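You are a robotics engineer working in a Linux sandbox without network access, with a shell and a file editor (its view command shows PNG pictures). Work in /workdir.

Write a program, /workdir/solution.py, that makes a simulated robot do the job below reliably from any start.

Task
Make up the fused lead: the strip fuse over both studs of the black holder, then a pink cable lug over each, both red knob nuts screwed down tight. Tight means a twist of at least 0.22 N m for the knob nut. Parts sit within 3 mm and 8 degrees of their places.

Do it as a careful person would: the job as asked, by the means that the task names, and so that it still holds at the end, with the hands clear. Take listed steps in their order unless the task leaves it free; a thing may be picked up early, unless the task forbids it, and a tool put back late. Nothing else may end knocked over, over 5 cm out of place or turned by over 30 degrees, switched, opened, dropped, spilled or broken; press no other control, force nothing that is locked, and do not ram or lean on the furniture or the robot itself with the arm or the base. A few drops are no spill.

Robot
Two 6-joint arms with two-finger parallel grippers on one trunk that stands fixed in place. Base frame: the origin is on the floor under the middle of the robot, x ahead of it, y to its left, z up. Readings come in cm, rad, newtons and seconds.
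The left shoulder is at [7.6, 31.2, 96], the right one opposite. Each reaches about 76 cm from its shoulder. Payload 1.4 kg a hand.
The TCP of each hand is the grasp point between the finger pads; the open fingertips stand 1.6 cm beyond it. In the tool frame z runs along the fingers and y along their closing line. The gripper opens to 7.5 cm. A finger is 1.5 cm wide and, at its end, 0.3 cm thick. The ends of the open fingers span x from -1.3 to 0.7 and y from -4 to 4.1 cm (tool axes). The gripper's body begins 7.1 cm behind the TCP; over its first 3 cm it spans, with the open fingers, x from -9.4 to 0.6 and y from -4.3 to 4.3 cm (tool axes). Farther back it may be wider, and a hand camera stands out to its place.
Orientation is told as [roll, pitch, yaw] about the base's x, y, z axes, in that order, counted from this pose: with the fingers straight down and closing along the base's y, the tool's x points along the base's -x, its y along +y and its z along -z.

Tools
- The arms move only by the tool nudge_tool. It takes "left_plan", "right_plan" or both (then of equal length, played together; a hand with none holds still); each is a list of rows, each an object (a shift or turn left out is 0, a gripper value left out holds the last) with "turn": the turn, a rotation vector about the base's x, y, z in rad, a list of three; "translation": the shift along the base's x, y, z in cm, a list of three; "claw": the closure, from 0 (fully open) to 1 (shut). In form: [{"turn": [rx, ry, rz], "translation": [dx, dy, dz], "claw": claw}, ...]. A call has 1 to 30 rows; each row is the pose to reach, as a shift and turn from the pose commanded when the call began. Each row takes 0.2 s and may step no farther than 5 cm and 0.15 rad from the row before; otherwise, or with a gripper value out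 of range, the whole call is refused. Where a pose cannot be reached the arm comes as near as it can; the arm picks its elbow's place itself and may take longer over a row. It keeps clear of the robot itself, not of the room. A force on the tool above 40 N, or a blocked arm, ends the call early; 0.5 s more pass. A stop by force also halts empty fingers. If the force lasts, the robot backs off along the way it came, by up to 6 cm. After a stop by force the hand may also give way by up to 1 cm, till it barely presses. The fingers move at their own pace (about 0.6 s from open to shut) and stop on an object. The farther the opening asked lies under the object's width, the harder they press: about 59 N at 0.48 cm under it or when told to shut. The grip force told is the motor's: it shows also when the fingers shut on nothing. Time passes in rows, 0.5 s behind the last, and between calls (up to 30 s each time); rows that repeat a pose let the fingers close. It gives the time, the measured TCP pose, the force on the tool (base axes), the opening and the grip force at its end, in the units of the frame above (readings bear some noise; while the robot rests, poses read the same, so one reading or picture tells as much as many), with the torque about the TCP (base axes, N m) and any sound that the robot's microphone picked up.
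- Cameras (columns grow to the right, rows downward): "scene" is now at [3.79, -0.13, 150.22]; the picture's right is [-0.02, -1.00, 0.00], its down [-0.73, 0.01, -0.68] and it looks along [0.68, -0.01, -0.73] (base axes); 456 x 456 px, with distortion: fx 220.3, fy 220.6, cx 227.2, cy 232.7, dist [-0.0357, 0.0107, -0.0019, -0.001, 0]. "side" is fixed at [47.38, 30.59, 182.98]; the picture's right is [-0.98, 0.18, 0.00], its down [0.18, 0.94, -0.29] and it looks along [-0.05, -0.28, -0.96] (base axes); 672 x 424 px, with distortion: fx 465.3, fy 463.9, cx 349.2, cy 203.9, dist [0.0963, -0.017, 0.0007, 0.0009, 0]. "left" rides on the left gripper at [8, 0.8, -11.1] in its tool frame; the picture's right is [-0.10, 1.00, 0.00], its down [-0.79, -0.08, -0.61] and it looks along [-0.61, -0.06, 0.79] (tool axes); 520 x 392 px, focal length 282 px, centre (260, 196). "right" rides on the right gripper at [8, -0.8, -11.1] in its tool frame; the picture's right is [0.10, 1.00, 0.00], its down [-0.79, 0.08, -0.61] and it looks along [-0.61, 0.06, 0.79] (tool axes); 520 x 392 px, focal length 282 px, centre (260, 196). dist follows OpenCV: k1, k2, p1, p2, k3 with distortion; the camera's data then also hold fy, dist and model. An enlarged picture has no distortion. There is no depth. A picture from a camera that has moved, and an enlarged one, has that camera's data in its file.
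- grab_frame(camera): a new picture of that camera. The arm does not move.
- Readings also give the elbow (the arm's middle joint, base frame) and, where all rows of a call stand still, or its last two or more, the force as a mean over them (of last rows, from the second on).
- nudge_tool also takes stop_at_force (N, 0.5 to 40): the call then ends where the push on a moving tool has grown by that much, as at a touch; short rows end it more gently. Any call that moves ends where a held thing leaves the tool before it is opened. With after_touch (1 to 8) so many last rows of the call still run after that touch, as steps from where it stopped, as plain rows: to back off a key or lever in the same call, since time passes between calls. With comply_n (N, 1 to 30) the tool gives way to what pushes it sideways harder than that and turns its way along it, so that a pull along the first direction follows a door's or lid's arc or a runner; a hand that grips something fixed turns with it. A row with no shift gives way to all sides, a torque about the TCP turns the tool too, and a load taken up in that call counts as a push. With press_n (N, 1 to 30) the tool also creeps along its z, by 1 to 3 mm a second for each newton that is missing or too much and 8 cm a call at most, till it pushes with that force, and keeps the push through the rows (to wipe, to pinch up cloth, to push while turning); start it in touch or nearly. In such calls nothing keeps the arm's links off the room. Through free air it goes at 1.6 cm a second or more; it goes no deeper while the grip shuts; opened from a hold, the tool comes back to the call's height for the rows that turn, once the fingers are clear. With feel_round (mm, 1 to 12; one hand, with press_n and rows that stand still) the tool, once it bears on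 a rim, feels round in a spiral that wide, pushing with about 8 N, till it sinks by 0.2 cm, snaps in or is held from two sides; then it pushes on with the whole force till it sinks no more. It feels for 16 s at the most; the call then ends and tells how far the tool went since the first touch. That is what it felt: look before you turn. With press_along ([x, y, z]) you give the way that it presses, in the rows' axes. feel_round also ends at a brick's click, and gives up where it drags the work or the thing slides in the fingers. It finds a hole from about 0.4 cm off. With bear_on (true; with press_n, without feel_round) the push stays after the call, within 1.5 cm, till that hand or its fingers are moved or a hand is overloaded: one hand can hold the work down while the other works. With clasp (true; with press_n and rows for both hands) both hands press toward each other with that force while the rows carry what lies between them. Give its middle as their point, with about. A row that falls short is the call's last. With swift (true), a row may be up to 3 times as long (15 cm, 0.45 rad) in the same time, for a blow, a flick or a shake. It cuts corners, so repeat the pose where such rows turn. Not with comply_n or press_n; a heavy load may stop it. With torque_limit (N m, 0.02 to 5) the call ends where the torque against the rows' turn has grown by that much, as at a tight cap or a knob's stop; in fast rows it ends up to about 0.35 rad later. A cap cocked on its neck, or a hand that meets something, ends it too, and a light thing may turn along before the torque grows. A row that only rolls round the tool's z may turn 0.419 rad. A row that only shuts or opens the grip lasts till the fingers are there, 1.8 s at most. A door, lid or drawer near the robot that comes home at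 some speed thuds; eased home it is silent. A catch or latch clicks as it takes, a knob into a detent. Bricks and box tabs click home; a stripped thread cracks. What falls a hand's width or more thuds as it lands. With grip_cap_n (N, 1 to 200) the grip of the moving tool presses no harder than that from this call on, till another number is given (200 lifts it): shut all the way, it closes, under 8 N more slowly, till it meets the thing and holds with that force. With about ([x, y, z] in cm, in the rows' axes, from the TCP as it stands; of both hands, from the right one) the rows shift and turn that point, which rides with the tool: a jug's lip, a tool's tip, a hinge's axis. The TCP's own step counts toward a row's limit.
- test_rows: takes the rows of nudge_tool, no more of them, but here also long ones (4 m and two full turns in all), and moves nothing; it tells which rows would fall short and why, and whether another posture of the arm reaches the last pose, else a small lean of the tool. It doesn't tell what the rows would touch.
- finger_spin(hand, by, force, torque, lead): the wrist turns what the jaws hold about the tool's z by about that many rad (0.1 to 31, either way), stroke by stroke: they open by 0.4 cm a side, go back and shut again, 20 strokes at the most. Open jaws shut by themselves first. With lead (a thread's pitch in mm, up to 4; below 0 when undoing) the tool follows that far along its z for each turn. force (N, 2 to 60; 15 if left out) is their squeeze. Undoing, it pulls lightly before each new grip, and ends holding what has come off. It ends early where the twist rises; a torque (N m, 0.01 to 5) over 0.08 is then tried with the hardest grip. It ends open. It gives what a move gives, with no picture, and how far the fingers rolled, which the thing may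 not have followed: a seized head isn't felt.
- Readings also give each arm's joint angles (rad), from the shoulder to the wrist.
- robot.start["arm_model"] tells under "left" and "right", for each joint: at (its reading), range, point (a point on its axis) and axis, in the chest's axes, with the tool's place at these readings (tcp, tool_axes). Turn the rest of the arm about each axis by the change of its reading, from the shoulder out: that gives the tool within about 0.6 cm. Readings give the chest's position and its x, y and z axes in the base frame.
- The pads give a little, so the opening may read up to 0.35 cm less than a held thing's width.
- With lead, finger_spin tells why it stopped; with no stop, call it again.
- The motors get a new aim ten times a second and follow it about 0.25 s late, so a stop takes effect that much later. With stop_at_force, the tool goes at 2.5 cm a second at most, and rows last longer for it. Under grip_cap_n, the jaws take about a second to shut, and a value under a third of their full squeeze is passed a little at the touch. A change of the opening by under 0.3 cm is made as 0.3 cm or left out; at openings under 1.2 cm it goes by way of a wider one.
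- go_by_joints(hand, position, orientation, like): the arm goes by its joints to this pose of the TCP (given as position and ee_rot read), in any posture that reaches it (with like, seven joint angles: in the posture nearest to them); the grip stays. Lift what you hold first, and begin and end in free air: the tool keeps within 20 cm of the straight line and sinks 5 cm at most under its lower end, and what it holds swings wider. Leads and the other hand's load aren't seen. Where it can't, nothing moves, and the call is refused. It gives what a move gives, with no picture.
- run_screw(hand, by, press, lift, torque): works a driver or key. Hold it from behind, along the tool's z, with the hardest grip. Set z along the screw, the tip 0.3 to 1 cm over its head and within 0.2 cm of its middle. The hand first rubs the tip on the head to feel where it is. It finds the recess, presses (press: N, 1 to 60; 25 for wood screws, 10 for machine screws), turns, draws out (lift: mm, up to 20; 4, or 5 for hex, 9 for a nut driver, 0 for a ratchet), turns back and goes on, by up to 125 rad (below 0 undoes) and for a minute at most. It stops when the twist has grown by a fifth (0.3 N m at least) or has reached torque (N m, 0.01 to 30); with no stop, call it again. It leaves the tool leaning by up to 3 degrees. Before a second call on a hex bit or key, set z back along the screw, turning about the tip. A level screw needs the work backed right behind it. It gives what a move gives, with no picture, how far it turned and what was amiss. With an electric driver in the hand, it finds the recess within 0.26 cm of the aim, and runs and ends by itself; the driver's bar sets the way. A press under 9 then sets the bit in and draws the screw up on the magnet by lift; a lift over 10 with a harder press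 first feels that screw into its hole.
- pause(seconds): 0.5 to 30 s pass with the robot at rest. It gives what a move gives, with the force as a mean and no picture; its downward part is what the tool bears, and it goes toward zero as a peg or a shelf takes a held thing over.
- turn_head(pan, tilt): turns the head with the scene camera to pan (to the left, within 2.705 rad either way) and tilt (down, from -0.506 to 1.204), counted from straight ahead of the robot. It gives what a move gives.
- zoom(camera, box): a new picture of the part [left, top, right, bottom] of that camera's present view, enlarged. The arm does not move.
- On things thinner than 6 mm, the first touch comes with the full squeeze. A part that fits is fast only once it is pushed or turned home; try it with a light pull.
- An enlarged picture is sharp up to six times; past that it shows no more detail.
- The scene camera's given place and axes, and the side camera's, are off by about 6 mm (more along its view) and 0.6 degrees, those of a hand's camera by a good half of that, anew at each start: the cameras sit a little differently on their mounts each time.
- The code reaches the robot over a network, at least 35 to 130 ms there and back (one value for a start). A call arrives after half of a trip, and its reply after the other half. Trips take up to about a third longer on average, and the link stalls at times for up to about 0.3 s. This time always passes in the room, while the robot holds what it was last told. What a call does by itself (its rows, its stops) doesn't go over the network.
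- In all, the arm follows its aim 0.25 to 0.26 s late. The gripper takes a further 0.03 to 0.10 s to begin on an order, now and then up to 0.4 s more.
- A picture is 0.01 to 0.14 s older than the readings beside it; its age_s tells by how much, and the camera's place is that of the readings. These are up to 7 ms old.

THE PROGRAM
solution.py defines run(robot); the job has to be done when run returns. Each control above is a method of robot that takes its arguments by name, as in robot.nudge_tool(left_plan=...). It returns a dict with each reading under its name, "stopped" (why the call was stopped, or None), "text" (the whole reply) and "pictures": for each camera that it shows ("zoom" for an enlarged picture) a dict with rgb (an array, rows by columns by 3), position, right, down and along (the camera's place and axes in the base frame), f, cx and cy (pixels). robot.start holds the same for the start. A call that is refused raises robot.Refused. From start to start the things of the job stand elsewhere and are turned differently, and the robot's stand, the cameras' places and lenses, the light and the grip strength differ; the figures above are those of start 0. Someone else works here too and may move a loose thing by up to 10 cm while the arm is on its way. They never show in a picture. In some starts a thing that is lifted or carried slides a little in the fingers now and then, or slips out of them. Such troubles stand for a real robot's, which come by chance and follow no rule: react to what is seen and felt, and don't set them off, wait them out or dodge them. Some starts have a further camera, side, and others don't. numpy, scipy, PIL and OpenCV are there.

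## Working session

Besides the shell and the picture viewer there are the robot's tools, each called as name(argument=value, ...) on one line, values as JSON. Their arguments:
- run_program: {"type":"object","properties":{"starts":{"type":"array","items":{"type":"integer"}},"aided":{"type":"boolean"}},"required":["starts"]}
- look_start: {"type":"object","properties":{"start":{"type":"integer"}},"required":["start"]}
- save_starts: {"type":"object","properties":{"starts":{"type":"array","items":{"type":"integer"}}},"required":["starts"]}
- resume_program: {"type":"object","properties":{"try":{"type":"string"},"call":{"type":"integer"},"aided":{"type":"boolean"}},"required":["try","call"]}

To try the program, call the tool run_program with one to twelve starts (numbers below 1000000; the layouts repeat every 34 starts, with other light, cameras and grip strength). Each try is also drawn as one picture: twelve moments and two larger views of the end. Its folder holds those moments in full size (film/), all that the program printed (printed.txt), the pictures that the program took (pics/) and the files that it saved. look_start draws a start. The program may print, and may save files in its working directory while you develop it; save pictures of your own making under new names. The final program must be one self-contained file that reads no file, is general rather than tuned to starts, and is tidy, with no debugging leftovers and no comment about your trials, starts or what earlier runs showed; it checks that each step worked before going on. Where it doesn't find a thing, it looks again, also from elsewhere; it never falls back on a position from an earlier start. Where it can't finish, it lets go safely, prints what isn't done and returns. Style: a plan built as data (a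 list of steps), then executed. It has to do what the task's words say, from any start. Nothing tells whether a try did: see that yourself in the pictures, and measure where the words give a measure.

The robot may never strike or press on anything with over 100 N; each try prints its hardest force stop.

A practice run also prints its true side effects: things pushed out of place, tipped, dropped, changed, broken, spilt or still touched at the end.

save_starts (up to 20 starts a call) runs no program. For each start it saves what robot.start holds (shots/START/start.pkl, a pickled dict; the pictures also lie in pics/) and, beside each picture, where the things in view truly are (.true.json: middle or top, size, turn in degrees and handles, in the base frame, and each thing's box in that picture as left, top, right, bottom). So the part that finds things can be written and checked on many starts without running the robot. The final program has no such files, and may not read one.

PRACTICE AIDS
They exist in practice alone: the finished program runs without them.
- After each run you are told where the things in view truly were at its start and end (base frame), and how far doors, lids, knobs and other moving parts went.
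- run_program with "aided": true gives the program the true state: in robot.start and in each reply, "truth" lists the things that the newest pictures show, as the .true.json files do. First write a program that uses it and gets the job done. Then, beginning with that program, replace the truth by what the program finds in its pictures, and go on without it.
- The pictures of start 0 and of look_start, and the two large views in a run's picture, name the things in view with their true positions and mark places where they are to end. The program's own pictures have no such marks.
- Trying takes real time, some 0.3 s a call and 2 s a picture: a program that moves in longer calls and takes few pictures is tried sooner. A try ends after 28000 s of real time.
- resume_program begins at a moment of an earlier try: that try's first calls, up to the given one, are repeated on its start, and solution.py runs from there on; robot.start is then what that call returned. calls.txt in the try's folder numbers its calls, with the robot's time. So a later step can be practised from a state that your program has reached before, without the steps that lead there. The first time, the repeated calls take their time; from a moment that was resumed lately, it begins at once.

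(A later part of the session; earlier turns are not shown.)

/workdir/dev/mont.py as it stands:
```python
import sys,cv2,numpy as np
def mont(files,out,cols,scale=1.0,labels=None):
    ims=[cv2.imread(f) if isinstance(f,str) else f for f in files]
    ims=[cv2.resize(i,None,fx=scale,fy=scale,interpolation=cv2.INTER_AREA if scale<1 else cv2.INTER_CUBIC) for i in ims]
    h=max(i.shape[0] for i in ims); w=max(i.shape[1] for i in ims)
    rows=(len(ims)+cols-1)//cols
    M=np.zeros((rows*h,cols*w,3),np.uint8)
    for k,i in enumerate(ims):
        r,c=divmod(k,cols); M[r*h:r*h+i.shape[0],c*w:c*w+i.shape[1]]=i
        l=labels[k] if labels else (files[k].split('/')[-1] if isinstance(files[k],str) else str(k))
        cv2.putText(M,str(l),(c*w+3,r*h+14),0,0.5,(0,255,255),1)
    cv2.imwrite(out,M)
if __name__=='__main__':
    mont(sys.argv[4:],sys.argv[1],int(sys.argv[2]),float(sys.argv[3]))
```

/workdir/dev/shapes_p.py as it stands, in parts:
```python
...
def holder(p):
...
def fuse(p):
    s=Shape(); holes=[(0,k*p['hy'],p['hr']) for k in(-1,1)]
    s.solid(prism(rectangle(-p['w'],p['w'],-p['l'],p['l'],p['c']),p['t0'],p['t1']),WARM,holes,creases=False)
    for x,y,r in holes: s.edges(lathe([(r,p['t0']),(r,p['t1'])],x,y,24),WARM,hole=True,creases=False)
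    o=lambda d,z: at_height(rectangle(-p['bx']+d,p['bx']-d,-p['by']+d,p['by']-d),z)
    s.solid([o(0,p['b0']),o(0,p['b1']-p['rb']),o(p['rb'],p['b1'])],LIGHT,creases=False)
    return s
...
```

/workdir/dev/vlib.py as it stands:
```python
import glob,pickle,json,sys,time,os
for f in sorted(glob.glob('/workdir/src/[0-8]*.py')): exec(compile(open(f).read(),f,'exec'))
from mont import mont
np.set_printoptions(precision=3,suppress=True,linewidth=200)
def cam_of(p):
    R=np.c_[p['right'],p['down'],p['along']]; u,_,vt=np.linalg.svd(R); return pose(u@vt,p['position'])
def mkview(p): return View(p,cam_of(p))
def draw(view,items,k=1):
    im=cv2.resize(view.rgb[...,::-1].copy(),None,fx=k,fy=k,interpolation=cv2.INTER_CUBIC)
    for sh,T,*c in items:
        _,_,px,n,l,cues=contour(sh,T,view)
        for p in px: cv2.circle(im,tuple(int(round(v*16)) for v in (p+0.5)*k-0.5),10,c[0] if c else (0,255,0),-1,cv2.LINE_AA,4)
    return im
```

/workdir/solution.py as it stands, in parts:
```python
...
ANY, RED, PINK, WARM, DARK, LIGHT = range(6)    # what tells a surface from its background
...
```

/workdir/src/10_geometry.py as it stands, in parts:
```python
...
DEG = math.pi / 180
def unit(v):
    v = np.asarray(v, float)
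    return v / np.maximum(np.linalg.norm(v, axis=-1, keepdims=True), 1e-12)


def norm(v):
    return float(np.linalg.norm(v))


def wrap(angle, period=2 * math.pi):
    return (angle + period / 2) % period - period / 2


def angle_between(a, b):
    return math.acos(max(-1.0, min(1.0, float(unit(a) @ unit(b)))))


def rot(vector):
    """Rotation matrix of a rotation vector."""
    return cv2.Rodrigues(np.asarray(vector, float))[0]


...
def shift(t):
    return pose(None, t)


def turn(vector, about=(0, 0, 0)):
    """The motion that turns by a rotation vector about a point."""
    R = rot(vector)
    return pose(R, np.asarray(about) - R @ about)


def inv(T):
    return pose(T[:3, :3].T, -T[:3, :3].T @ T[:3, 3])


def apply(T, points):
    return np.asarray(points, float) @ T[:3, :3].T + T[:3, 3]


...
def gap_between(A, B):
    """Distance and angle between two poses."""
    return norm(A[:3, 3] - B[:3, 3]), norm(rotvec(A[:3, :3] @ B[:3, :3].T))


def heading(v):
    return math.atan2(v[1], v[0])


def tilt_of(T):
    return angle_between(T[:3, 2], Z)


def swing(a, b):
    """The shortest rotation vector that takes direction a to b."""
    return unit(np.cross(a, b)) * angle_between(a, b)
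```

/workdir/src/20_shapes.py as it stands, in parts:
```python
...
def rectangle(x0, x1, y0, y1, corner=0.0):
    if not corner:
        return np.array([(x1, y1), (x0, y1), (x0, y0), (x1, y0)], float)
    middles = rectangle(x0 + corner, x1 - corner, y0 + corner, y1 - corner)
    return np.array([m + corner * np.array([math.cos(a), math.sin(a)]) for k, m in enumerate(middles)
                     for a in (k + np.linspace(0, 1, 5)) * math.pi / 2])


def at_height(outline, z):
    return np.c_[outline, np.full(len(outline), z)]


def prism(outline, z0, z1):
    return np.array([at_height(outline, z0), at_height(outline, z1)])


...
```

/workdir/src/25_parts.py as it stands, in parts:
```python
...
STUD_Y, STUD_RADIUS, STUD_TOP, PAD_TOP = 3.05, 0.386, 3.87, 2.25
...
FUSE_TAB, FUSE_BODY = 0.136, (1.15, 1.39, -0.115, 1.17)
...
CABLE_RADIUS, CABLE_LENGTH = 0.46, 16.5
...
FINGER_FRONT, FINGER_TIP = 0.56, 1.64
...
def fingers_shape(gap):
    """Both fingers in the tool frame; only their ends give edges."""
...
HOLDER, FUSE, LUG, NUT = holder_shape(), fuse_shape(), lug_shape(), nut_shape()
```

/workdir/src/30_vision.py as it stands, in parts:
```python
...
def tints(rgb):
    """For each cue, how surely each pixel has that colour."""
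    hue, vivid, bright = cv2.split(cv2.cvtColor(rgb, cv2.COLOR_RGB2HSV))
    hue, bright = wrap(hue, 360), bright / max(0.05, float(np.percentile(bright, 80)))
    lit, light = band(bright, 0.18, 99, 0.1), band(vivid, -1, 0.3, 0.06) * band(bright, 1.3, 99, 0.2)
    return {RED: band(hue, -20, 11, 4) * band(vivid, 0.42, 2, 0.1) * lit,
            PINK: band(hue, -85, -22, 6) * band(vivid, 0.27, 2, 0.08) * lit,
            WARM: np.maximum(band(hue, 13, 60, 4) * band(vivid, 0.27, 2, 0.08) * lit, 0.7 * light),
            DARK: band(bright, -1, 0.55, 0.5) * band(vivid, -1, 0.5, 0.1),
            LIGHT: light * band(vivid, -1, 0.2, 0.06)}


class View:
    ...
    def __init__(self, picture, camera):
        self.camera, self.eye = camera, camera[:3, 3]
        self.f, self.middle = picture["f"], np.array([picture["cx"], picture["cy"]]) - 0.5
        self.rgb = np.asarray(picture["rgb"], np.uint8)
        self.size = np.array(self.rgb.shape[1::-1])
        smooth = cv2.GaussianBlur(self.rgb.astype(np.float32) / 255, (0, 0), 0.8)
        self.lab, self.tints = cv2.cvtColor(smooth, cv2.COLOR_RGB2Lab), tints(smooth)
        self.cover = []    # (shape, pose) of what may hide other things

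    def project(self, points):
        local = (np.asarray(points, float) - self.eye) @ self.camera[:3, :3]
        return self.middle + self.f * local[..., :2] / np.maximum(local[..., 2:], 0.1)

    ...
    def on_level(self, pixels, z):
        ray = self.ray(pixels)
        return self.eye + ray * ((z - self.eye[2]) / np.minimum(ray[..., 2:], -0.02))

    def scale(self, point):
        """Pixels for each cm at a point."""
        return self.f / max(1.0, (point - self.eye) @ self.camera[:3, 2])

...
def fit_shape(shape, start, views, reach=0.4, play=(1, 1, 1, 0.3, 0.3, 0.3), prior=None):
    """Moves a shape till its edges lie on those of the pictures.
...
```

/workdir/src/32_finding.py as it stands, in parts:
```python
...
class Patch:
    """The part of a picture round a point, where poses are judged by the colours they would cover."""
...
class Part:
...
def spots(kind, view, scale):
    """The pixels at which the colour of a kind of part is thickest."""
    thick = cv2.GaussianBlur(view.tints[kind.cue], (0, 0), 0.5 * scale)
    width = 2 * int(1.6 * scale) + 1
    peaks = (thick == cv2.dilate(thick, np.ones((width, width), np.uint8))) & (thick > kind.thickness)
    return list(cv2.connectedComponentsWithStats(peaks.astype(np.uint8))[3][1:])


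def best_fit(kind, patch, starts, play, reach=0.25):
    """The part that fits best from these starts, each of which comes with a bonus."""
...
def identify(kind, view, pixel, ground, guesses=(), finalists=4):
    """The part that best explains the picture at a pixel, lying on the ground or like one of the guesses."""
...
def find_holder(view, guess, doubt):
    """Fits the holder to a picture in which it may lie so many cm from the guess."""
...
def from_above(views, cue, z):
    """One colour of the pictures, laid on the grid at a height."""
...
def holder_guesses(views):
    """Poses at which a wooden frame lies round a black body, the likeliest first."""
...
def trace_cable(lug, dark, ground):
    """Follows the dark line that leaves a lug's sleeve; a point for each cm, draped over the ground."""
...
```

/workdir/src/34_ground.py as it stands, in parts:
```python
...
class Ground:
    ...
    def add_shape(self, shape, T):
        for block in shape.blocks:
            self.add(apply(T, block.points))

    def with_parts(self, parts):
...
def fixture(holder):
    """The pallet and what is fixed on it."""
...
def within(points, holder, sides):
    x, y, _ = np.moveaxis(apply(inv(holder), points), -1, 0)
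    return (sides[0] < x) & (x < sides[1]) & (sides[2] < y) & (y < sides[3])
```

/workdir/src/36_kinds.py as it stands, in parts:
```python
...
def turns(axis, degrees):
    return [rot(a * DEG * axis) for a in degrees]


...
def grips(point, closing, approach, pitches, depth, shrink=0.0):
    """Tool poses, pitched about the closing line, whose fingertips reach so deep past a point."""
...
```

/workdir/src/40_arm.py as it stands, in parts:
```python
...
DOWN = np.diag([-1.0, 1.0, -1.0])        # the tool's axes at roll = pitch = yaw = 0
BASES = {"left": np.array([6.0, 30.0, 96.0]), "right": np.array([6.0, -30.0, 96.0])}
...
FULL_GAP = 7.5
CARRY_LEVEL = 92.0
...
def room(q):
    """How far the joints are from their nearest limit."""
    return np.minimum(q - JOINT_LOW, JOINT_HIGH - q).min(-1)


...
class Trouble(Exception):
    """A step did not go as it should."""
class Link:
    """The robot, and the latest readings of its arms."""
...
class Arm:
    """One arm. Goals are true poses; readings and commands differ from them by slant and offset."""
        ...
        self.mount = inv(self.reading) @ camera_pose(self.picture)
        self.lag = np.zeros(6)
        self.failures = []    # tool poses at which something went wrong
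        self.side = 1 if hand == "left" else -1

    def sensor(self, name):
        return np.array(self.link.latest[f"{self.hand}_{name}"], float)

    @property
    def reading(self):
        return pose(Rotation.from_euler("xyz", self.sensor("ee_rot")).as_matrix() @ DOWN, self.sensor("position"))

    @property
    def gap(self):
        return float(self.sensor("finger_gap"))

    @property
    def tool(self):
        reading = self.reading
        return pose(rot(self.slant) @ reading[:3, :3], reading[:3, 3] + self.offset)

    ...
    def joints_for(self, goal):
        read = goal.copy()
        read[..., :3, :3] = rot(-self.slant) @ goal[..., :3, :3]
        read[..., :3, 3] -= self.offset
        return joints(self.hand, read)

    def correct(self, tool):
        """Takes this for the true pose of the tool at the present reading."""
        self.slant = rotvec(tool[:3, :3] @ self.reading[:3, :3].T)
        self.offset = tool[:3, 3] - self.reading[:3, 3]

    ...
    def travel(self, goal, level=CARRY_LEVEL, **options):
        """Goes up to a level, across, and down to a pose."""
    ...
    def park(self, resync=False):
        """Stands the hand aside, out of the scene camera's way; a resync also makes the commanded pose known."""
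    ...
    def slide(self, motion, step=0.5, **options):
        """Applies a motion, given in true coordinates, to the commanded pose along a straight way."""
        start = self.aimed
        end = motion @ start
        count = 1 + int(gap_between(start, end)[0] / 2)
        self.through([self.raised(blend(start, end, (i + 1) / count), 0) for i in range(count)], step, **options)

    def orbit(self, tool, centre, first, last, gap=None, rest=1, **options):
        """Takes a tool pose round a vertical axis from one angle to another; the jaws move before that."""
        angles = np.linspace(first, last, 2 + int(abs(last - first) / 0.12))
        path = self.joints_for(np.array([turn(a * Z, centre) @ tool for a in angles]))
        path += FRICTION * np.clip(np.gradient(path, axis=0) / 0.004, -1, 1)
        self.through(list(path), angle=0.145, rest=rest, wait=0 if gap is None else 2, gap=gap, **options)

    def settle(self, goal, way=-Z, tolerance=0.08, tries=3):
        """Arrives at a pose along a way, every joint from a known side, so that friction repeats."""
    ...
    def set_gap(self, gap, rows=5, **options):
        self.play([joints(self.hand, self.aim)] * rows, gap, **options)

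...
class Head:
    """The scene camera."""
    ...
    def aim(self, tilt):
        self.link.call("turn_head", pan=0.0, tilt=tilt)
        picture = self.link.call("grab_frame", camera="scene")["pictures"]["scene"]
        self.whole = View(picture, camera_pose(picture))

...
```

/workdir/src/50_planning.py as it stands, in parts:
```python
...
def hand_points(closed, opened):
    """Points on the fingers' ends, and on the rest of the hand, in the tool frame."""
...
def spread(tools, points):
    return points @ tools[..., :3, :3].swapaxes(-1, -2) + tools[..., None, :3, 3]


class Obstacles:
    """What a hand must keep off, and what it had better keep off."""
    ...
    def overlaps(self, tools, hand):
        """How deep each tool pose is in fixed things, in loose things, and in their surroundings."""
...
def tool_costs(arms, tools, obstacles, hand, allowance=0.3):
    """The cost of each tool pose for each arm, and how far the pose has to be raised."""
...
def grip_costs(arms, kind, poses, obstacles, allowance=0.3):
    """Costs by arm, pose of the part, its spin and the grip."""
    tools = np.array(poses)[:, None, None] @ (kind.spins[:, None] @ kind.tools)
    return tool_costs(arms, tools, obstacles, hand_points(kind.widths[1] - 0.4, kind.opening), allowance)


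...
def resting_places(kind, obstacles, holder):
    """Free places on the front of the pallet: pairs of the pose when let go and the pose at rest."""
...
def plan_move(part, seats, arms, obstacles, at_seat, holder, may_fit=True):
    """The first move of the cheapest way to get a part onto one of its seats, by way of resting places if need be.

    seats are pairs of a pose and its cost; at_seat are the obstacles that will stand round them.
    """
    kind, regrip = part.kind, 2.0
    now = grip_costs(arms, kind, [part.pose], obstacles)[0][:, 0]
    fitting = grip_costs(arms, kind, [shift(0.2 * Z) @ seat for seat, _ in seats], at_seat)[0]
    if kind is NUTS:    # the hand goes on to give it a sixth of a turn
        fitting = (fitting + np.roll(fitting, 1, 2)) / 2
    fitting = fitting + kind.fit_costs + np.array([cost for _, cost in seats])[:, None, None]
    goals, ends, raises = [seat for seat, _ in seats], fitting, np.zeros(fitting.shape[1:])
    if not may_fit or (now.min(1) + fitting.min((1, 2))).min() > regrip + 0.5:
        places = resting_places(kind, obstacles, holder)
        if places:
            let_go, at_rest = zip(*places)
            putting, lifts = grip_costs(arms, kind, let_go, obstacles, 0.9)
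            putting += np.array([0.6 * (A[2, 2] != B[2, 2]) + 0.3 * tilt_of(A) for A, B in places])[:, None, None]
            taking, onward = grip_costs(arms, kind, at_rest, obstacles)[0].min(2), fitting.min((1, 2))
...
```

```bash
cd /workdir && python3 - <<'EOF'
p='src/30_vision.py'; s=open(p).read()
s=s.replace("bright / max(0.05, float(np.percentile(bright, 80)))","bright / float(np.clip(np.percentile(bright, 80), 0.05, 0.66))")
open(p,'w').write(s)
EOF
cat > src/60_scene.py <<'EOF'
# ---------------------------------------------------------------- what is where

TRUSTED = 0.68      # of a part that is found without a hint
RECOGNISED = 0.5    # of a part that is found where it was expected
LUG_LEVEL = PAD_TOP + FUSE_TAB
SEAT_LEVELS = {FUSES: PAD_TOP, LUGS: LUG_LEVEL, NUTS: STUD_TOP - 0.3}
TIGHT_LEVEL = 2.8    # of the underside of a nut that is down


class Scene:
    """The holder, the parts that sit on it, and the loose ones."""

    def __init__(self, robot):
        self.link = Link(robot)
        self.head = Head(self.link)
        self.arms = [Arm(self.link, hand) for hand in ("left", "right")]
        self.holder = self.ground = None
        self.seated = {}    # (kind, side) -> Part; side is 1 for the left stud, -1 for the right, 0 for both
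        self.loose = []

    def seat(self, kind, side, yaw=0.0):
        outward = side * math.pi / 2 if kind is LUGS else 0.0
        return self.holder @ pose(rot((outward + yaw) * Z), (0, side * STUD_Y, SEAT_LEVELS[kind]))

    def off_seat(self, part, side):
        """How far a part's holes are from their studs, and how high it is over its seat."""
        seat = self.seat(part.kind, side)
        holes = apply(part.pose, [STUD_Y * Y, -STUD_Y * Y] if part.kind is FUSES else [np.zeros(3)])
        studs = apply(self.holder, [STUD_Y * Y, -STUD_Y * Y] if part.kind is FUSES else [side * STUD_Y * Y])
        apart = np.linalg.norm(holes[:, None, :2] - studs[:, :2], axis=2)
        return float(apart.min(1).max()), float(holes[:, 2].max() - seat[2, 3])

    def obstacles(self, loose=(), without=None):
        fixed = self.ground.with_parts([part for part in self.seated.values() if part is not without])
        for start, top in ((WORK_AREA[1] + 0.5, 83.0), (WORK_AREA[1] + 9, 92.0)):
            fixed.add(apply(self.holder, prism(rectangle(start, 60, -70, 70), top, top)).reshape(-1, 3))
        fixed.add_shape(ROBOT_PLATE, shift(np.mean([arm.offset for arm in self.arms], 0)))
        return Obstacles(fixed, loose)

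    def overview(self):
        for arm in self.arms:
            arm.park()
        return [self.head.look((38, y, PALLET_TOP), 29) for y in (25, -27)]

    def locate_holder(self):
        for tilt in (1.05, 0.8, 1.2):
            self.head.aim(tilt)
            for guess in holder_guesses(self.overview()):
                fit = fit_shape(HOLDER, guess, [self.head.look(guess[:3, 3], 11)], 0.6, (1, 1, 0.01, 0.001, 0.001, 0.1))
                if fit.match > 0.33:
                    self.holder = pose(rot(heading(fit.pose[:3, 0]) * Z), (*fit.pose[:2, 3], PALLET_TOP))
                    self.ground = fixture(self.holder)
                    return
        raise Trouble("the holder is not to be seen")

    def calibrate(self, arm):
        """Finds how the hand's camera sits by its picture of the fingers, then the hand's pose by the holder."""
        def vantage(point, pitch, reach):
            out = (point - BASES[arm.hand]) * (1, 1, 0)
            place = point - unit(out) * max(0.0, norm(out) - reach)
            return pose(rot(heading(out) * Z) @ rot(pitch * Y) @ DOWN, place)

        tries = []
        for place in ((-11, 12 * arm.side, 10), (-12, 22 * arm.side, 10), (-13, 0, 10)):
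            arm.travel(vantage(apply(self.holder, place), 0.0, 46), gap=5, rest=4)
            view = arm.look(apply(arm.tool, Z), 3.5)
            view.cover = []
            fit = fit_shape(fingers_shape(arm.gap), arm.tool, [view], 0.6, (0.3, 0.3, 0.3, 0.005, 0.005, 0.005))
            tries.append((fit.match, inv(fit.pose) @ view.camera))
            if fit.match > 0.45:
                break
        arm.mount = max(tries, key=lambda found: found[0])[1]
        for pitch, height in ((-0.3, 11), (-0.15, 14)):
            arm.travel(vantage(apply(self.holder, (0, 0, height)), pitch, 49), gap=FULL_GAP, rest=4)
            fit = find_holder(arm.look(), self.holder, 3.6)
            if fit.match > 0.3:
                return arm.correct(self.holder @ inv(fit.pose) @ arm.tool)
        raise Trouble(f"the {arm.hand} camera does not show the holder")

    def register(self, arm, carried=None, doubt=0.3):
        """Corrects the hand's pose by a picture of the holder, and returns that picture."""
        view = arm.look(apply(self.holder, (0, 0, 2)), 8)
        fingers = view.cover
        view.cover = fingers + [(part.kind.shape, part.pose) for part in self.seated.values()]
        view.cover += [(carried[0].shape, arm.tool @ carried[1])] if carried else []
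        fit = find_holder(view, self.holder, doubt)
        if fit.match < 0.25:
            raise Trouble(f"the {arm.hand} camera does not show the holder")
        correction = self.holder @ inv(fit.pose)
        arm.correct(correction @ arm.tool)
        view.camera = correction @ view.camera
        view.cover = [(shape, arm.tool) for shape, _ in fingers]
        return view

    def close_up(self, kind, look, point, guesses=(), doubt=2.0):
        """The part of this kind that is nearest to a point, by an enlarged picture."""
        view = look(point, kind.radius + doubt)
        found = spots(kind, view, view.scale(point))
        if found:
            pixel = min(found, key=lambda spot: norm(spot - view.project(point)))
            return identify(kind, view, pixel, self.ground, guesses)

    def collect(self, kind, views, look, scale):
        """The parts of a kind that these pictures show, each checked in a close-up."""
        guesses = [part.pose for part in self.seated.values() if part.kind is kind]
        rough = [identify(kind, view, pixel, self.ground, guesses, 2)
                 for view in views for pixel in spots(kind, view, scale)
                 if within(view.on_level(pixel, PALLET_TOP + 1), self.holder, WORK_AREA)]
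        parts = []
        for guess in sorted(rough, key=lambda part: -part.trust):
            if guess.trust > RECOGNISED and len(parts) < kind.count and is_new(guess, parts):
                part = self.close_up(kind, look, guess.core, guesses)
                if part and part.trust > TRUSTED and is_new(part, parts):
                    parts.append(part)
        return parts

    def search(self, kind, known):
        """Looks with the hands' cameras for parts that the scene camera does not show."""
        for (x, y), arm in itertools.product(((25, 4), (25, 22), (38, 10), (36, 38)), self.arms):
            place = np.array([x, y * arm.side, 97.0])
            arm.travel(pose(rot(heading(place - BASES[arm.hand]) * Z) @ rot(0.3 * Y) @ DOWN, place), gap=FULL_GAP, rest=3)
            view = arm.look()
            found = self.collect(kind, [view], arm.look, view.f / 30)
            known = known + [part for part in found if is_new(part, known, 2.5)]
            arm.park()
            if len(known) >= kind.count:
                break
        return known

    def survey(self):
        """Finds all parts afresh; one that has left its seat counts as loose again."""
        views = self.overview()
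        dark, self.loose = from_above(views, DARK, PALLET_TOP + CABLE_RADIUS), []
        for kind in KINDS:
            seated = {key: part for key, part in self.seated.items() if part.kind is kind}
            if kind is FUSES and seated and len(self.seated) > 1:
                continue
            parts = self.collect(kind, views, self.head.look, 7)
            if len(parts) + sum(not any(same_place(old, part) for part in parts) for old in seated.values()) < kind.count:
                parts = self.search(kind, parts)
            loose = [part for part in parts if not any(same_place(old, part) for old in seated.values())]
            for key, old in seated.items():
                if len(loose) + len(seated) > kind.count and not any(same_place(old, part) for part in parts):
                    del self.seated[key]
            self.loose += loose
        for part in self.loose + list(self.seated.values()):
            if part.kind is LUGS:
                part.cable = trace_cable(part.pose, dark, self.ground)

    def check_seat(self, arm, kind, side):
        """Looks at a seat with a hand's camera, and notes the part if it is there."""
        known = self.seated.pop((kind, side), None)
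        guesses = [self.seat(kind, side)] + ([known.pose] if known else [])
        view = self.register(arm, (kind, inv(arm.tool) @ guesses[-1]))
        view.cover += [(part.kind.shape, part.pose) for part in self.seated.values() if KINDS.index(part.kind) > KINDS.index(kind)]
        if kind is NUTS:
            guesses = [shift(-drop * Z) @ self.seat(kind, side, yaw * DEG) for drop in (0, 0.6) for yaw in (0, 20, 40)]
        if kind is LUGS:
            guesses += [self.seat(kind, side, yaw * DEG) @ turn(0.12 * Y, 4 * X) for yaw in (-12, 0, 12)]
        patch = Patch(view, apply(guesses[0], kind.core), kind.radius + 0.7)
        part = best_fit(kind, patch, [(0, T) for T in guesses], (0.2, 0.2, 0.4, 0.08, 0.08, 0.2))
        aside, above = self.off_seat(part, side)
        if part.trust < RECOGNISED or aside > 0.35 or above > (0.9 if kind is LUGS else 0.4) or tilt_of(part.pose) > 0.35:
            raise Trouble(f"the {kind.name} is not on its seat")
        self.seated[kind, side] = part
        return part


def is_new(part, parts, distance=1.2):
    return all(norm((part.core - other.core)[:2]) > distance for other in parts)


def same_place(old, new):
    return norm((old.pose - new.pose)[:2, 3]) < 1.3


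EOF
cat > src/70_handling.py <<'EOF'
# ---------------------------------------------------------------- picking and placing

def steepest_way(tool):
    """The way down that keeps what lies between the jaws between them."""
    return unit(tool[2, 1] * tool[:3, 1] - Z)


class Load:
    """A part in a hand."""

    def __init__(self, arm, kind, grip):
        self.arm, self.kind, self.grip = arm, kind, grip
        self.held, self.taken_at = inv(grip), arm.tool

    @property
    def pose(self):
        return self.arm.tool @ self.held

    def tool_for(self, goal):
        """The tool pose that puts the part at a goal; a nut's turn about its axis does not matter."""
        spin = heading((self.grip @ self.held)[:, 0]) if self.kind is NUTS else 0.0
        return goal @ pose(rot(spin * Z)) @ inv(self.held)

    def check_grip(self):
        if not self.kind.widths[0] - 0.15 < self.arm.gap < self.kind.widths[1] + 0.15:
            raise Trouble(f"the {self.arm.hand} hand does not hold the {self.kind.name}")

    def measure(self, view=None):
        """Finds where the part is between the fingers; it may have slid or swivelled."""
        self.check_grip()
        kind, core = self.kind, apply(self.pose, self.kind.core)
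        view = view or self.arm.look(core, kind.radius + 0.7)
        patch, play = Patch(view, core, kind.radius + 1.2), (0.15, 0.15, 0.15, 0.05, 0.05, 0.05)
        part = best_fit(kind, patch, [(0, self.pose)], play, 0.2)
        if part.trust < TRUSTED + 0.1:
            swivelled = [turn(a * DEG * self.arm.tool[:3, 1], core) @ self.pose for a in (0, 10, -10, 22, -22, 40, -40)]
            starts = [(0.03, part.pose)] + [(0, patch.slide(kind, T)[1]) for T in swivelled]
            part = best_fit(kind, patch, starts, 2 * np.array(play))
        if part.trust < RECOGNISED - 0.1:
            raise Trouble(f"the {kind.name} is not to be seen between the fingers")
        self.held = inv(self.arm.tool) @ part.pose
        return part

    def release(self):
        way = steepest_way(self.arm.tool)
        self.arm.slide(shift(0.5 * Z))
        self.arm.set_gap(self.arm.gap + 1.0, 2)
        self.arm.slide(shift(-4.5 * way), 1.0)

    def lay_down(self, tool):
        way = steepest_way(tool)
        self.arm.travel(shift(-3 * way) @ tool, step=3.0)
        self.arm.settle(shift(-0.1 * Z) @ tool, way, tries=1)
        self.release()


def approach(scene, move):
    """Brings the open hand over the part and looks; returns whether the part lies as the move assumes."""
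    arm, part, kind = move.arm, move.part, move.part.kind
    tool = part.pose @ move.grip
    arm.travel(shift(-4 * steepest_way(tool)) @ tool, gap=5.5, rest=3)
    others = [other for other in scene.loose + list(scene.seated.values()) if other.kind is kind and other is not part]
    seen = scene.close_up(kind, arm.look, part.core, [part.pose], 3.5)
    if not seen or seen.trust < RECOGNISED or not is_new(seen, others):
        raise Trouble(f"the {kind.name} is no longer where it was")
    seen.pose = min((seen.pose @ spin for spin in kind.spins), key=lambda T: gap_between(T, part.pose)[1])
    distance, angle = gap_between(seen.pose, part.pose)
    part.pose = seen.pose
    return distance < 2.5 and angle < 0.25


def pick(move):
    arm, part, kind = move.arm, move.part, move.part.kind
    way = steepest_way(part.pose @ move.grip)
    arm.settle(shift(-1.8 * way) @ part.pose @ move.grip, way, tries=2)
    patch = Patch(arm.look(part.core, kind.radius + 1), part.core, kind.radius + 1)
    seen = best_fit(kind, patch, [(0, part.pose), (0, patch.slide(kind, part.pose)[1])], (0.3, 0.3, 0.3, 0.04, 0.04, 0.1))
    if seen.trust < RECOGNISED:
        raise Trouble(f"the {kind.name} is no longer where it was")
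    arm.set_gap(kind.opening, 1)
    arm.settle(seen.pose @ move.grip, way, 0.12)
    arm.set_gap(0, 3, grip_cap_n=200)
    return Load(arm, kind, move.grip)


def line_up(scene, load, goal, side, lift):
    """Holds a part just over the studs and corrects till its holes are in line with them."""
    arm = load.arm
    for round_, spare in enumerate((1.0, 0, 0, 0, 0, 0)):
        arm.settle(load.tool_for(shift((lift + spare) * Z) @ goal))
        part = load.measure(scene.register(arm, (load.kind, load.held), 0.3 if round_ else 1.2))
        if round_ and scene.off_seat(part, side)[0] < 0.05 + 0.02 * round_:
            break


def put_on(scene, load, goal, side):
    """Lowers a part over its studs, looks whether it went down, and lets go."""
    arm, kind = load.arm, load.kind
    lift = STUD_TOP + 0.6 - SEAT_LEVELS[kind]
    arm.travel(load.tool_for(shift((lift + 3) * Z) @ goal), step=3.0)
    for _ in range(3):
        line_up(scene, load, goal, side, lift)
        height = load.pose[2, 3] - goal[2, 3]
        arm.slide(shift(-(height + (0.5 if kind is NUTS else 0.8)) * Z), 0.25, rest=3)
        aside, above = scene.off_seat(load.measure(scene.register(arm, (kind, load.held))), side)
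        if aside < 0.25 and above < 0.4:
            break
        arm.slide(shift((lift + 2.5) * Z))
    else:
        raise Trouble(f"the {kind.name} does not go over the stud")
    if kind is NUTS:
        arm.orbit(shift(-0.2 * Z) @ load.tool_for(goal), goal[:3, 3], 0, -STROKE, rest=2)
    load.release()


def carry_out(scene, move, side):
    """Picks the part and takes it to the goal; if that fails with the part in hand, it is laid back."""
    arm = move.arm
    load = pick(move)
    try:
        load.check_grip()
        arm.slide(shift(-2 * steepest_way(arm.tool) + 3 * Z), 0.8, rest=2)
        load.measure()
        if move.fits:
            put_on(scene, load, move.goal, side)
        else:
            load.lay_down(load.tool_for(move.goal))
    except Trouble:
        arm.failures.append(move.goal @ move.grip)
        if arm.holds:
            arm.slide(shift(3 * Z))
            load.lay_down(load.taken_at)
        raise
    if move.fits:
        arm.set_gap(5.5, 2)
        scene.check_seat(arm, move.part.kind, side)


EOF
cat > src/75_screwing.py <<'EOF'
# ---------------------------------------------------------------- screwing down

STROKE, PITCH = 60 * DEG, 0.125
SQUEEZE, TIGHT_TWIST = 32, 0.3    # N on the knob; N m beyond what the wrist shows while the nut runs free
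SCREW_GRIPS = np.array(grips(NUT_CORE, Y, -Z, range(-48, 33, 4), 0.42, 0.45))
CABLE_GRIPS = np.array([grip for side in (1, -1) for reach in (11, 12.5)
                        for grip in grips(reach * X, side * Y, -Z, range(-45, 46, 9), 0.0, 0.53)])


def plan_screwing(scene, side):
    """The cheapest pair of a hand for the nut and one for the cable; the latter may be None."""
    nut, lug = scene.seated[NUTS, side], scene.seated[LUGS, side]
    upright = pose(rot(heading(nut.pose[:3, 0]) * Z), apply(scene.holder, (0, side * STUD_Y, TIGHT_LEVEL + 0.3)))
    tools = (upright @ np.array([pose(R) for R in turns(Z, range(0, 360, 30))]))[:, None] @ SCREW_GRIPS
    costs = tool_costs(scene.arms, tools, scene.obstacles(without=nut), hand_points(2.5, NUTS.opening))[0]
    costs = np.maximum.reduce([np.roll(costs, k, 1) for k in range(3)])[:, ::2]
    a, s, k = np.unravel_index(costs.argmin(), costs.shape)
    if costs[a, s, k] == NEVER:
        raise Trouble("no hand can turn the nut")
    best = (costs[a, s, k] + 6, scene.arms[a], tools[2 * s, k], None)
    turner = int(side > 0)
    level = pose(rot(heading(lug.pose[:3, 0]) * Z), (*lug.pose[:2, 3], PALLET_TOP + 0.45))
    holds = level @ CABLE_GRIPS
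    hold_costs = tool_costs([scene.arms[1 - turner]], holds, scene.obstacles(without=lug), hand_points(0.7, 3.2))[0][0]
    body = hand_points(0.7, 3.2)[1]
    for s, k in zip(*np.nonzero(costs[turner] < NEVER)):
        swept = np.concatenate([spread(tools[2 * s - i, k], body) for i in range(3)])
        for hold, cost in zip(holds, hold_costs + costs[turner, s, k]):
            if cost < best[0]:
                apart = np.linalg.norm(swept[:, None] - spread(hold, body), axis=2).min()
                cost += 0.5 * max(0.0, 11 - apart) if apart > 6 else NEVER
                if cost < best[0]:
                    best = (cost, scene.arms[turner], tools[2 * s, k], hold)
    return best[1], shift(-0.3 * Z) @ best[2], best[3]


def hold_cable(scene, arm, hold, side):
    """Takes the cable and holds it so that the lug lies level and along the holder."""
    planned = scene.seated[LUGS, side].pose
    arm.travel(shift(5 * Z) @ hold, gap=3.2, rest=3)
    scene.register(arm, doubt=1.2)
    arm.settle(hold, tries=2)
    arm.set_gap(0, 3, grip_cap_n=15)
    if not 0.45 < arm.gap < 1.2:
        raise Trouble("the cable is not between the fingers")
    seat = scene.seat(LUGS, side)
    swung = turn(wrap(heading(seat[:3, 0]) - heading(planned[:3, 0])) * Z, seat[:3, 3])
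    droop = np.clip(-planned[2, 0], 0.08, 0.18)
    arm.settle(turn(-droop * seat[:3, 1], apply(seat, 3.5 * X)) @ swung @ hold, Z, tries=1)


class Screwing:
    """A hand that turns a nut a sixth of a turn at a time."""

    def __init__(self, scene, arm, tool, side):
        self.scene, self.arm, self.tool, self.side = scene, arm, tool, side
        self.stud = apply(scene.holder, side * STUD_Y * Y)
        self.height = 0.0       # of the nut over the level at which it is tight
        self.drift = np.zeros(3)
        self.free_twists = []

    def look(self):
        nut = self.scene.check_seat(self.arm, NUTS, self.side)
        self.height = nut.pose[2, 3] - PALLET_TOP - TIGHT_LEVEL

    def begin(self):
        self.arm.travel(shift(6 * Z) @ self.tool, gap=NUTS.opening, rest=3)
        self.scene.register(self.arm, doubt=1.2)
        self.arm.settle(shift(2.5 * Z) @ self.tool, tries=2)
        self.look()
        self.arm.settle(shift(max(0.0, self.height) * Z) @ self.tool)

    def stroke(self, steps):
        """Grips, turns in so many steps and goes back open; returns whether the twist rose."""
        arm, tool = self.arm, shift(max(0.0, self.height) * Z) @ self.tool
        angles, risen = np.linspace(0, -STROKE, steps + 1), False
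        for first, last in zip(angles, angles[1:]):
            arm.orbit(tool, self.stud, first, last, rest=2, **({} if first else {"gap": 0, "grip_cap_n": SQUEEZE}))
            if not NUTS.widths[0] < arm.gap < NUTS.widths[1]:
                raise Trouble("the fingers have lost the knob")
            twist = arm.sensor("wrist_torque")[2]
            risen = twist - np.median(self.free_twists[-24:] or [0.15]) > TIGHT_TWIST
            if risen:
                return True
            self.free_twists.append(twist)
        self.height -= PITCH * STROKE / (2 * math.pi)
        arm.orbit(shift(self.drift) @ tool, self.stud + self.drift, last, 0, gap=NUTS.opening, rest=2)
        self.drift = np.clip(self.drift + 0.6 * (tool[:3, 3] - arm.tool[:3, 3]), -0.8, 0.8)
        return False

    def run_down(self):
        """Turns in long strokes while the nut is seen to be high, then in short steps till it is tight."""
        for _ in range(7):
            count = min(12, int((self.height - 0.2) / PITCH * 2 * math.pi / STROKE))
            tight = any(self.stroke(1 if count > 2 else 4) for _ in range(count if count > 2 else 12))
            if tight:
                self.arm.set_gap(NUTS.opening, 2)
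                self.arm.slide(shift(3.5 * Z), 0.8, rest=3)
            self.look()
            if tight:
                if self.height > 0.25:
                    raise Trouble("the nut binds before it is down")
                return
        raise Trouble("the nut does not get tight")


EOF
cat > src/80_job.py <<'EOF'
# ---------------------------------------------------------------- the job

class Job:
    """The steps. Each returns once it has seen its result, and raises Trouble otherwise."""

    def __init__(self, robot):
        self.scene = Scene(robot)
        self.tight = set()

    def prepare(self):
        for arm in self.scene.arms:
            arm.park(resync=True)
        self.scene.locate_holder()
        for arm in self.scene.arms:
            self.scene.calibrate(arm)
            arm.park()

    def in_the_way(self, part, kind, side):
        """Whether a loose part hinders the fitting of the fuse or of a lug with its cable."""
        scene, points = self.scene, part.points
        if kind is LUGS:
            margin = 2.5 if part.kind is LUGS else 3.5
            return within(points, scene.holder, (-margin, margin, *sorted([2 * side, 25 * side]))).any()
        fuses = [other for other in scene.loose if other.kind is FUSES and other is not part]
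        return kind is FUSES and part.kind is not FUSES and (
            within(points, scene.holder, (-2.4, 2.4, -7.3, 7.3)).any()
            or any(within(points, fuse.pose, (-1.5, 1.5, -4.4, 4.4)).any() for fuse in fuses))

    def move_for(self, part, sides, may_fit):
        scene, kind = self.scene, part.kind
        yaws = {FUSES: (0,), LUGS: (0, 10, -10, 20, -20), NUTS: (0, 20, 40)}[kind]
        seats = [(scene.seat(kind, side, yaw * DEG), abs(yaw) / 8 * (kind is LUGS)) for side in sides for yaw in yaws]
        others = [other for other in scene.loose if other is not part]
        return plan_move(part, seats, scene.arms, scene.obstacles(others), scene.obstacles(), scene.holder, may_fit)

    def next_move(self, kind, side):
        """Clears the way first; of the parts that could be fitted, one that is in the way goes first."""
        scene = self.scene
        hindering = [part for part in scene.loose if self.in_the_way(part, kind, side)]
        moves = [self.move_for(part, [side], True) for part in scene.loose if part.kind is kind]
        move = min(filter(None, moves), key=lambda m: m.cost - 3 * any(m.part is p for p in hindering), default=None)
        for part in hindering:
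            if not move or part is not move.part:
                aside = self.move_for(part, [s for s in (1, -1) if (part.kind, s) not in scene.seated], False)
                if aside:
                    return aside, False
        if not move:
            raise Trouble(f"no {kind.name} is to be seen within reach")
        return move, True

    def fit(self, kind, side):
        scene = self.scene
        for _ in range(10):
            scene.survey()
            if (kind, side) in scene.seated:
                return
            move, may_fit = self.next_move(kind, side)
            for _ in range(3):
                if approach(scene, move):
                    break
                arm, move = move.arm, self.move_for(move.part, [side] if may_fit else [1, -1], may_fit)
                if not move:
                    raise Trouble("the part lies out of reach")
                if move.arm is not arm:
                    arm.park()
            carry_out(scene, move, side)
            if move.fits:
                return
        raise Trouble(f"the {kind.name} does not come to lie as it should")

    def tighten(self, side):
        scene = self.scene
        for arm in scene.arms:
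            arm.park()
        arm, tool, hold = plan_screwing(scene, side)
        helper = next(other for other in scene.arms if other is not arm)
        if hold is not None:
            hold_cable(scene, helper, hold, side)
        screwing = Screwing(scene, arm, tool, side)
        screwing.begin()
        screwing.run_down()
        self.tight.add(side)
        arm.park()
        self.clear_hands()

    def clear_hands(self, resync=False):
        for arm in self.scene.arms:
            if arm.tool[2, 3] < CARRY_LEVEL - 3:
                arm.set_gap(min(FULL_GAP, arm.gap + 1.3), 2, grip_cap_n=200)
                arm.slide(shift(5 * Z), 1.0)
            arm.park(resync)


PLAN = [
    ("find the holder and calibrate the hands", Job.prepare, ()),
    ("put the fuse over both studs", Job.fit, (FUSES, 0)),
    ("put a lug over the left stud", Job.fit, (LUGS, 1)),
    ("put a lug over the right stud", Job.fit, (LUGS, -1)),
    ("start a nut on the left stud", Job.fit, (NUTS, 1)),
    ("start a nut on the right stud", Job.fit, (NUTS, -1)),
    ("screw the left nut down tight", Job.tighten, (1,)),
    ("screw the right nut down tight", Job.tighten, (-1,)),
    ("clear the hands", Job.clear_hands, ()),
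]
ATTEMPTS = 6


def run(robot):
    job = Job(robot)
    for index, (name, step, arguments) in enumerate(PLAN):
        for _ in range(ATTEMPTS):
            try:
                step(job, *arguments)
                break
            except Trouble as trouble:
                print(f"{name}: {trouble}")
                job.clear_hands(resync=True)
        else:
            print("Not done:", "; ".join(name for name, _, _ in PLAN[index:-1]))
            return
    print("The fused lead is made up.")
EOF
python3 - <<'EOF'
p='/workdir/src/30_vision.py'; s=open(p).read()
s=s.replace("        self.camera, self.eye = camera, camera[:3, 3]\n","        self.camera = camera\n")
s=s.replace('''    def project(self, points):''','''    @property
    def eye(self):
        return self.camera[:3, 3]

    def project(self, points):''')
open(p,'w').write(s)
EOF
cat > dev/t5.py <<'EOF'
import sys; sys.path.insert(0,'/workdir/dev')
from vlib import *
names={'strip fuse':FUSES,'crimped ring lug':LUGS,'knob nut':NUTS}
class Rb: start=pickle.load(open('/workdir/shots/0/start.pkl','rb'))
def desc(m):
    if not m: return 'NONE'
    def d(T): q=m.arm.joints_for(T); return f"lean{angle_between(T[:3,2],-Z)/DEG:.0f}/side{math.asin(T[2,1])/DEG:.0f}/{'cam' if T[2,0]<0 else 'body'}/room{room(q):.2f}"
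    return f"{m.arm.hand} {d(m.part.pose@m.grip)} -> {'FIT' if m.fits else apply(m.goal,m.part.kind.core)[:2].round()} tilt{tilt_of(m.goal)/DEG:.0f} {d(m.goal@m.grip)} c{m.cost:.1f}"
if __name__=='__main__':
  for d in sorted(glob.glob('/workdir/runs/020_start*'),key=lambda s:int(s.split('start')[1])):
    D=pickle.load(open(d+'/survey.pkl','rb')); s=d.split('start')[1]
    if len(sys.argv)>1 and s not in sys.argv[1:]: continue
    job=Job(Rb); sc=job.scene; halves=[mkview(p) for p in D['halves']]
    t,p=[z for z in D['zooms'] if z[0]['name']=='strip fuse holder'][0]
    H=fit_shape(HOLDER,holder_guesses(halves)[0],[mkview(p)],.6,(1,1,.01,.001,.001,.1)).pose; sc.holder=H; sc.ground=fixture(H)
    for a in sc.arms: a.offset=np.r_[H[:2,3]-t['centre'][:2],0]
    dark=from_above(halves,DARK,80)
    for t,p in D['zooms']:
        if t['name'] in names:
            part=sc.close_up(names[t['name']],lambda *a:mkview(p),np.array(t['centre']))
            if not part: part=Part(NUTS,pose(rot(-math.pi/2*Z)@rot(math.pi/2*X),np.array(t['centre'])+(1.2,0,0)))
            if part.kind is LUGS: part.cable=trace_cable(part.pose,dark,sc.ground)
            sc.loose.append(part)
    print('==',s,H[:2,3].round())
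    for _,step,args in PLAN[1:6]:
        for i in range(6):
            t0=time.time(); m,_=job.next_move(*args); p=m.part
            if not m.fits or m.cost>2: print(' ',args[0].name,args[1],'|',p.kind.name,p.core[:2].round(),f"t{tilt_of(p.pose)/DEG:.0f}",desc(m),f"{time.time()-t0:.1f}s")
            p.pose=m.goal
            if tilt_of(m.goal)<.8: p.pose=shift(-(m.goal[2,3]-79.4)*Z*(not m.fits))@turn(swing(m.goal[:3,2],Z),m.goal[:3,3])@m.goal
            if p.kind is LUGS: p.cable=apply(p.pose,np.arange(5,22)[:,None]*X+.5*Z); p.cable[:,2]=np.maximum(79.9,p.cable[:,2]-np.arange(17)*.25)
            if m.fits: sc.loose=[q for q in sc.loose if q is not p]; sc.seated[args]=p; break
    for side in (1,-1):
        t0=time.time(); a,T,h=plan_screwing(sc,side); print('  screw',side,a.hand,f"lean{angle_between(T[:3,2],-Z)/DEG:.0f}",None if h is None else f"hold lean{angle_between(h[:3,2],-Z)/DEG:.0f} x{h[:2,0].round(1)}",f"{time.time()-t0:.1f}s")
EOF
python3 dev/t5.py
```

```text
== 68 [53. -3.]
  lug 1 | lug [49. 19.] t1 left lean1/side-1/cam/room0.47 -> [45. 13.] tilt0 lean0/side0/body/room0.62 c2.7 0.5s
  nut -1 | nut [61. 32.] t178 left lean26/side-2/body/room0.40 -> [ 39. -18.] tilt102 lean51/side-0/cam/room1.01 c6.6 0.4s
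  nut -1 | nut [ 39. -18.] t102 right lean48/side0/cam/room0.53 -> [39.  6.] tilt12 lean42/side0/body/room0.55 c4.7 0.4s
  screw 1 right lean40 hold lean36 x[-0.  -0.8] 0.1s
  screw -1 left lean40 hold lean36 x[0.  0.8] 0.1s
== 69 [43. -8.]
  lug 1 | lug [47.  5.] t3 left lean30/side3/cam/room0.39 -> [ 35. -12.] tilt0 lean30/side0/cam/room1.06 c3.1 0.3s
  nut 1 | nut [22. -8.] t90 right lean16/side16/body/room0.68 -> [ 35. -20.] tilt90 lean0/side0/body/room0.81 c5.0 0.7s
  nut 1 | nut [ 35. -20.] t90 right lean36/side-0/body/room0.83 -> FIT tilt0 lean54/side-0/cam/room0.88 c2.1 0.4sTraceback (most recent call last):
  File "/workdir/dev/t5.py", line 27, in <module>
    t0=time.time(); m,_=job.next_move(*args); p=m.part
                        ~~~~~~~~~~~~~^^^^^^^
  File "/workdir/src/80_job.py", line 48, in next_move
    raise Trouble(f"no {kind.name} is to be seen within reach")
vlib.Trouble: no nut is to be seen within reach
```

```bash
cd /workdir && cat > /tmp/a.py <<'EOF'
import sys; sys.argv=['x','69']
try: exec(open('/workdir/dev/t5.py').read())
except Exception as e: print(e)
p=sc.loose[0]; print(p.pose,p.core)
ob=sc.obstacles([]); c,r=grip_costs(sc.arms,NUTS,[p.pose],ob); print(np.isfinite(c).sum(),c.min())
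tools=p.pose@(NUTS.spins[:,None]@NUTS.tools); fl=tools.reshape(-1,4,4); i=fl[:,2,2].argmin(); print(fl[i],ob.overlaps(fl[i:i+1],hand_points(2.6,4)))
print(len(resting_places(NUTS,ob,H)))
f=grip_costs(sc.arms,NUTS,[shift(.2*Z)@sc.seat(NUTS,-1)],ob); print(f[0].min(),f[1][f[1]>0].min(), np.isfinite(f[0]).sum())
print([(k[0].name,k[1],v.pose[:3,3]) for k,v in sc.seated.items()])
EOF
python3 /tmp/a.py | tail -20
```

```text
== 69 [43. -8.]
  lug 1 | lug [47.  5.] t3 left lean30/side3/cam/room0.39 -> [ 35. -12.] tilt0 lean30/side0/cam/room1.06 c3.1 0.3s
  nut 1 | nut [22. -8.] t90 right lean16/side16/body/room0.68 -> [ 35. -20.] tilt90 lean0/side0/body/room0.81 c5.0 0.6s
  nut 1 | nut [ 35. -20.] t90 right lean36/side-0/body/room0.83 -> FIT tilt0 lean54/side-0/cam/room0.88 c2.1 0.3s
no nut is to be seen within reach
[[ 0.062 -0.045  0.997 50.6  ]
 [ 0.994 -0.087 -0.065 19.359]
 [ 0.09   0.995  0.04  79.213]
 [ 0.     0.     0.     1.   ]] [52.375 19.242 79.283]
0 inf
[[ 0.997 -0.062  0.045 52.321]
 [-0.065 -0.994  0.087 19.138]
 [ 0.04  -0.09  -0.995 80.467]
 [ 0.     0.     0.     1.   ]] [array([72.984]), array([72.984]), array([72.984])]
192
0.10380960541499683 0.6231183719458642 84
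[('fuse', 0, array([42.634, -7.635, 81.655])), ('lug', 1, array([42.656, -4.585, 81.792])), ('lug', -1, array([ 42.612, -10.685,  81.791])), ('nut', 1, array([42.655, -4.585, 82.976]))]
```

```bash
cd /workdir && python3 - <<'EOF'
p='src/60_scene.py'; s=open(p).read()
s=s.replace("((WORK_AREA[1] + 0.5, 83.0), (WORK_AREA[1] + 9, 92.0))","((WORK_AREA[1] + 0.5, 3.6), (WORK_AREA[1] + 9, 12.0))")
s=s.replace("fixed.add(apply(self.holder, prism(rectangle(start, 60, -70, 70), top, top)).reshape(-1, 3))","fixed.add(apply(self.holder, at_height(rectangle(start, 60, -70, 70), top)))")
open(p,'w').write(s)
p='src/50_planning.py'; s=open(p).read()
s=s.replace("    fitting = fitting + kind.fit_costs +","    fitting = 2 * fitting + kind.fit_costs +")
open(p,'w').write(s)
EOF
cat > /tmp/a.py <<'EOF'
import sys; sys.path.insert(0,'/workdir/dev')
from vlib import *
def yawed(yaw,pitch=0): return rot(yaw*Z)@rot(pitch*Y)@DOWN
G=pose(yawed(math.pi/2,.5),(0,13,0.9+2))@shift(-FINGER_TIP*Z); b=hand_points(.7,3.2)[1]
for a in (70,40,10):
    T=pose(yawed(a*DEG,-.35),(0,0,4.4))@shift(-FINGER_TIP*Z); print(np.linalg.norm(spread(T,b)[:,None]-spread(G,b),axis=2).min())
EOF
python3 /tmp/a.py; python3 dev/t5.py
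```

```text
3.2225594409704126
2.7277114050863083
4.606746805756244
== 68 [53. -3.]
  lug 1 | lug [49. 19.] t1 left lean1/side-1/cam/room0.47 -> [45. 13.] tilt0 lean0/side0/body/room0.62 c3.2 0.4s
  nut -1 | nut [61. 32.] t178 left lean26/side-2/body/room0.40 -> [ 39. -18.] tilt102 lean51/side-0/cam/room1.01 c7.7 0.3s
  nut -1 | nut [ 39. -18.] t102 right lean48/side0/cam/room0.53 -> [39.  6.] tilt12 lean42/side0/body/room0.55 c5.0 0.4s
  screw 1 right lean40 hold lean36 x[-0.  -0.8] 0.1s
  screw -1 left lean40 hold lean36 x[0.  0.8] 0.1s
== 69 [43. -8.]
  lug 1 | lug [47.  5.] t3 left lean3/side3/cam/room0.33 -> [35.  8.] tilt0 lean0/side0/body/room0.72 c2.6 0.3s
  nut 1 | nut [52. 19.] t88 left lean12/side5/cam/room0.66 -> [35. 12.] tilt90 lean9/side-0/cam/room0.57 c6.0 0.6s
  nut 1 | nut [35. 12.] t90 left lean36/side-0/body/room0.60 -> FIT tilt0 lean54/side0/cam/room0.96 c3.3 0.6s
  nut -1 | nut [22. -8.] t90 right lean16/side16/body/room0.68 -> [ 35. -20.] tilt90 lean0/side0/body/room0.81 c6.2 0.3s
  nut -1 | nut [ 35. -20.] t90 right lean36/side-0/body/room0.83 -> FIT tilt0 lean54/side-0/cam/room0.64 c3.3 0.3s
  screw 1 right lean36 hold lean45 x[0.  0.7] 0.3s
  screw -1 left lean48 hold lean45 x[-0.  -0.7] 0.1s
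== 70 [54. -5.]
  lug 1 | nut [51. 10.] t3 left lean3/side3/body/room0.40 -> [40.  7.] tilt0 lean0/side0/body/room0.65 c2.9 0.6s
  nut -1 | nut [ 64. -14.] t89 right lean38/side-5/cam/room0.69 -> [40. 19.] tilt90 lean36/side-0/cam/room0.40 c7.1 0.3s
  nut -1 | nut [40. 19.] t90 left lean45/side-0/body/room0.77 -> FIT tilt0 lean45/side0/cam/room0.88 c2.9 0.3s
  screw 1 right lean40 hold lean36 x[-0.  -0.8] 0.1s
  screw -1 right lean24 None 0.0s
== 71 [53. -3.]
  lug 1 | lug [47. 15.] t1 left lean13/side-13/body/room0.44 -> FIT tilt0 lean12/side-12/cam/room0.20 c2.5 0.2s
  lug -1 | nut [ 56. -14.] t2 right lean2/side-1/body/room0.17 -> [ 39. -20.] tilt0 lean0/side0/body/room0.75 c3.0 0.3s
  nut -1 | nut [32.  3.] t89 right lean26/side2/body/room0.09 -> [39.  4.] tilt12 lean51/side-0/cam/room0.91 c5.0 0.3s
  screw 1 right lean36 hold lean36 x[-0.1 -0.8] 0.1s
  screw -1 left lean40 hold lean36 x[-0.   0.8] 0.1s
== 73 [42. -8.]
  lug 1 | nut [37. 11.] t1 left lean1/side-0/cam/room0.72 -> [ 28. -12.] tilt0 lean0/side0/body/room0.42 c2.5 0.5sTraceback (most recent call last):
  File "/workdir/dev/t5.py", line 27, in <module>
    t0=time.time(); m,_=job.next_move(*args); p=m.part
                        ~~~~~~~~~~~~~^^^^^^^
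  File "/workdir/src/80_job.py", line 48, in next_move
    raise Trouble(f"no {kind.name} is to be seen within reach")
vlib.Trouble: no lug is to be seen within reach
```

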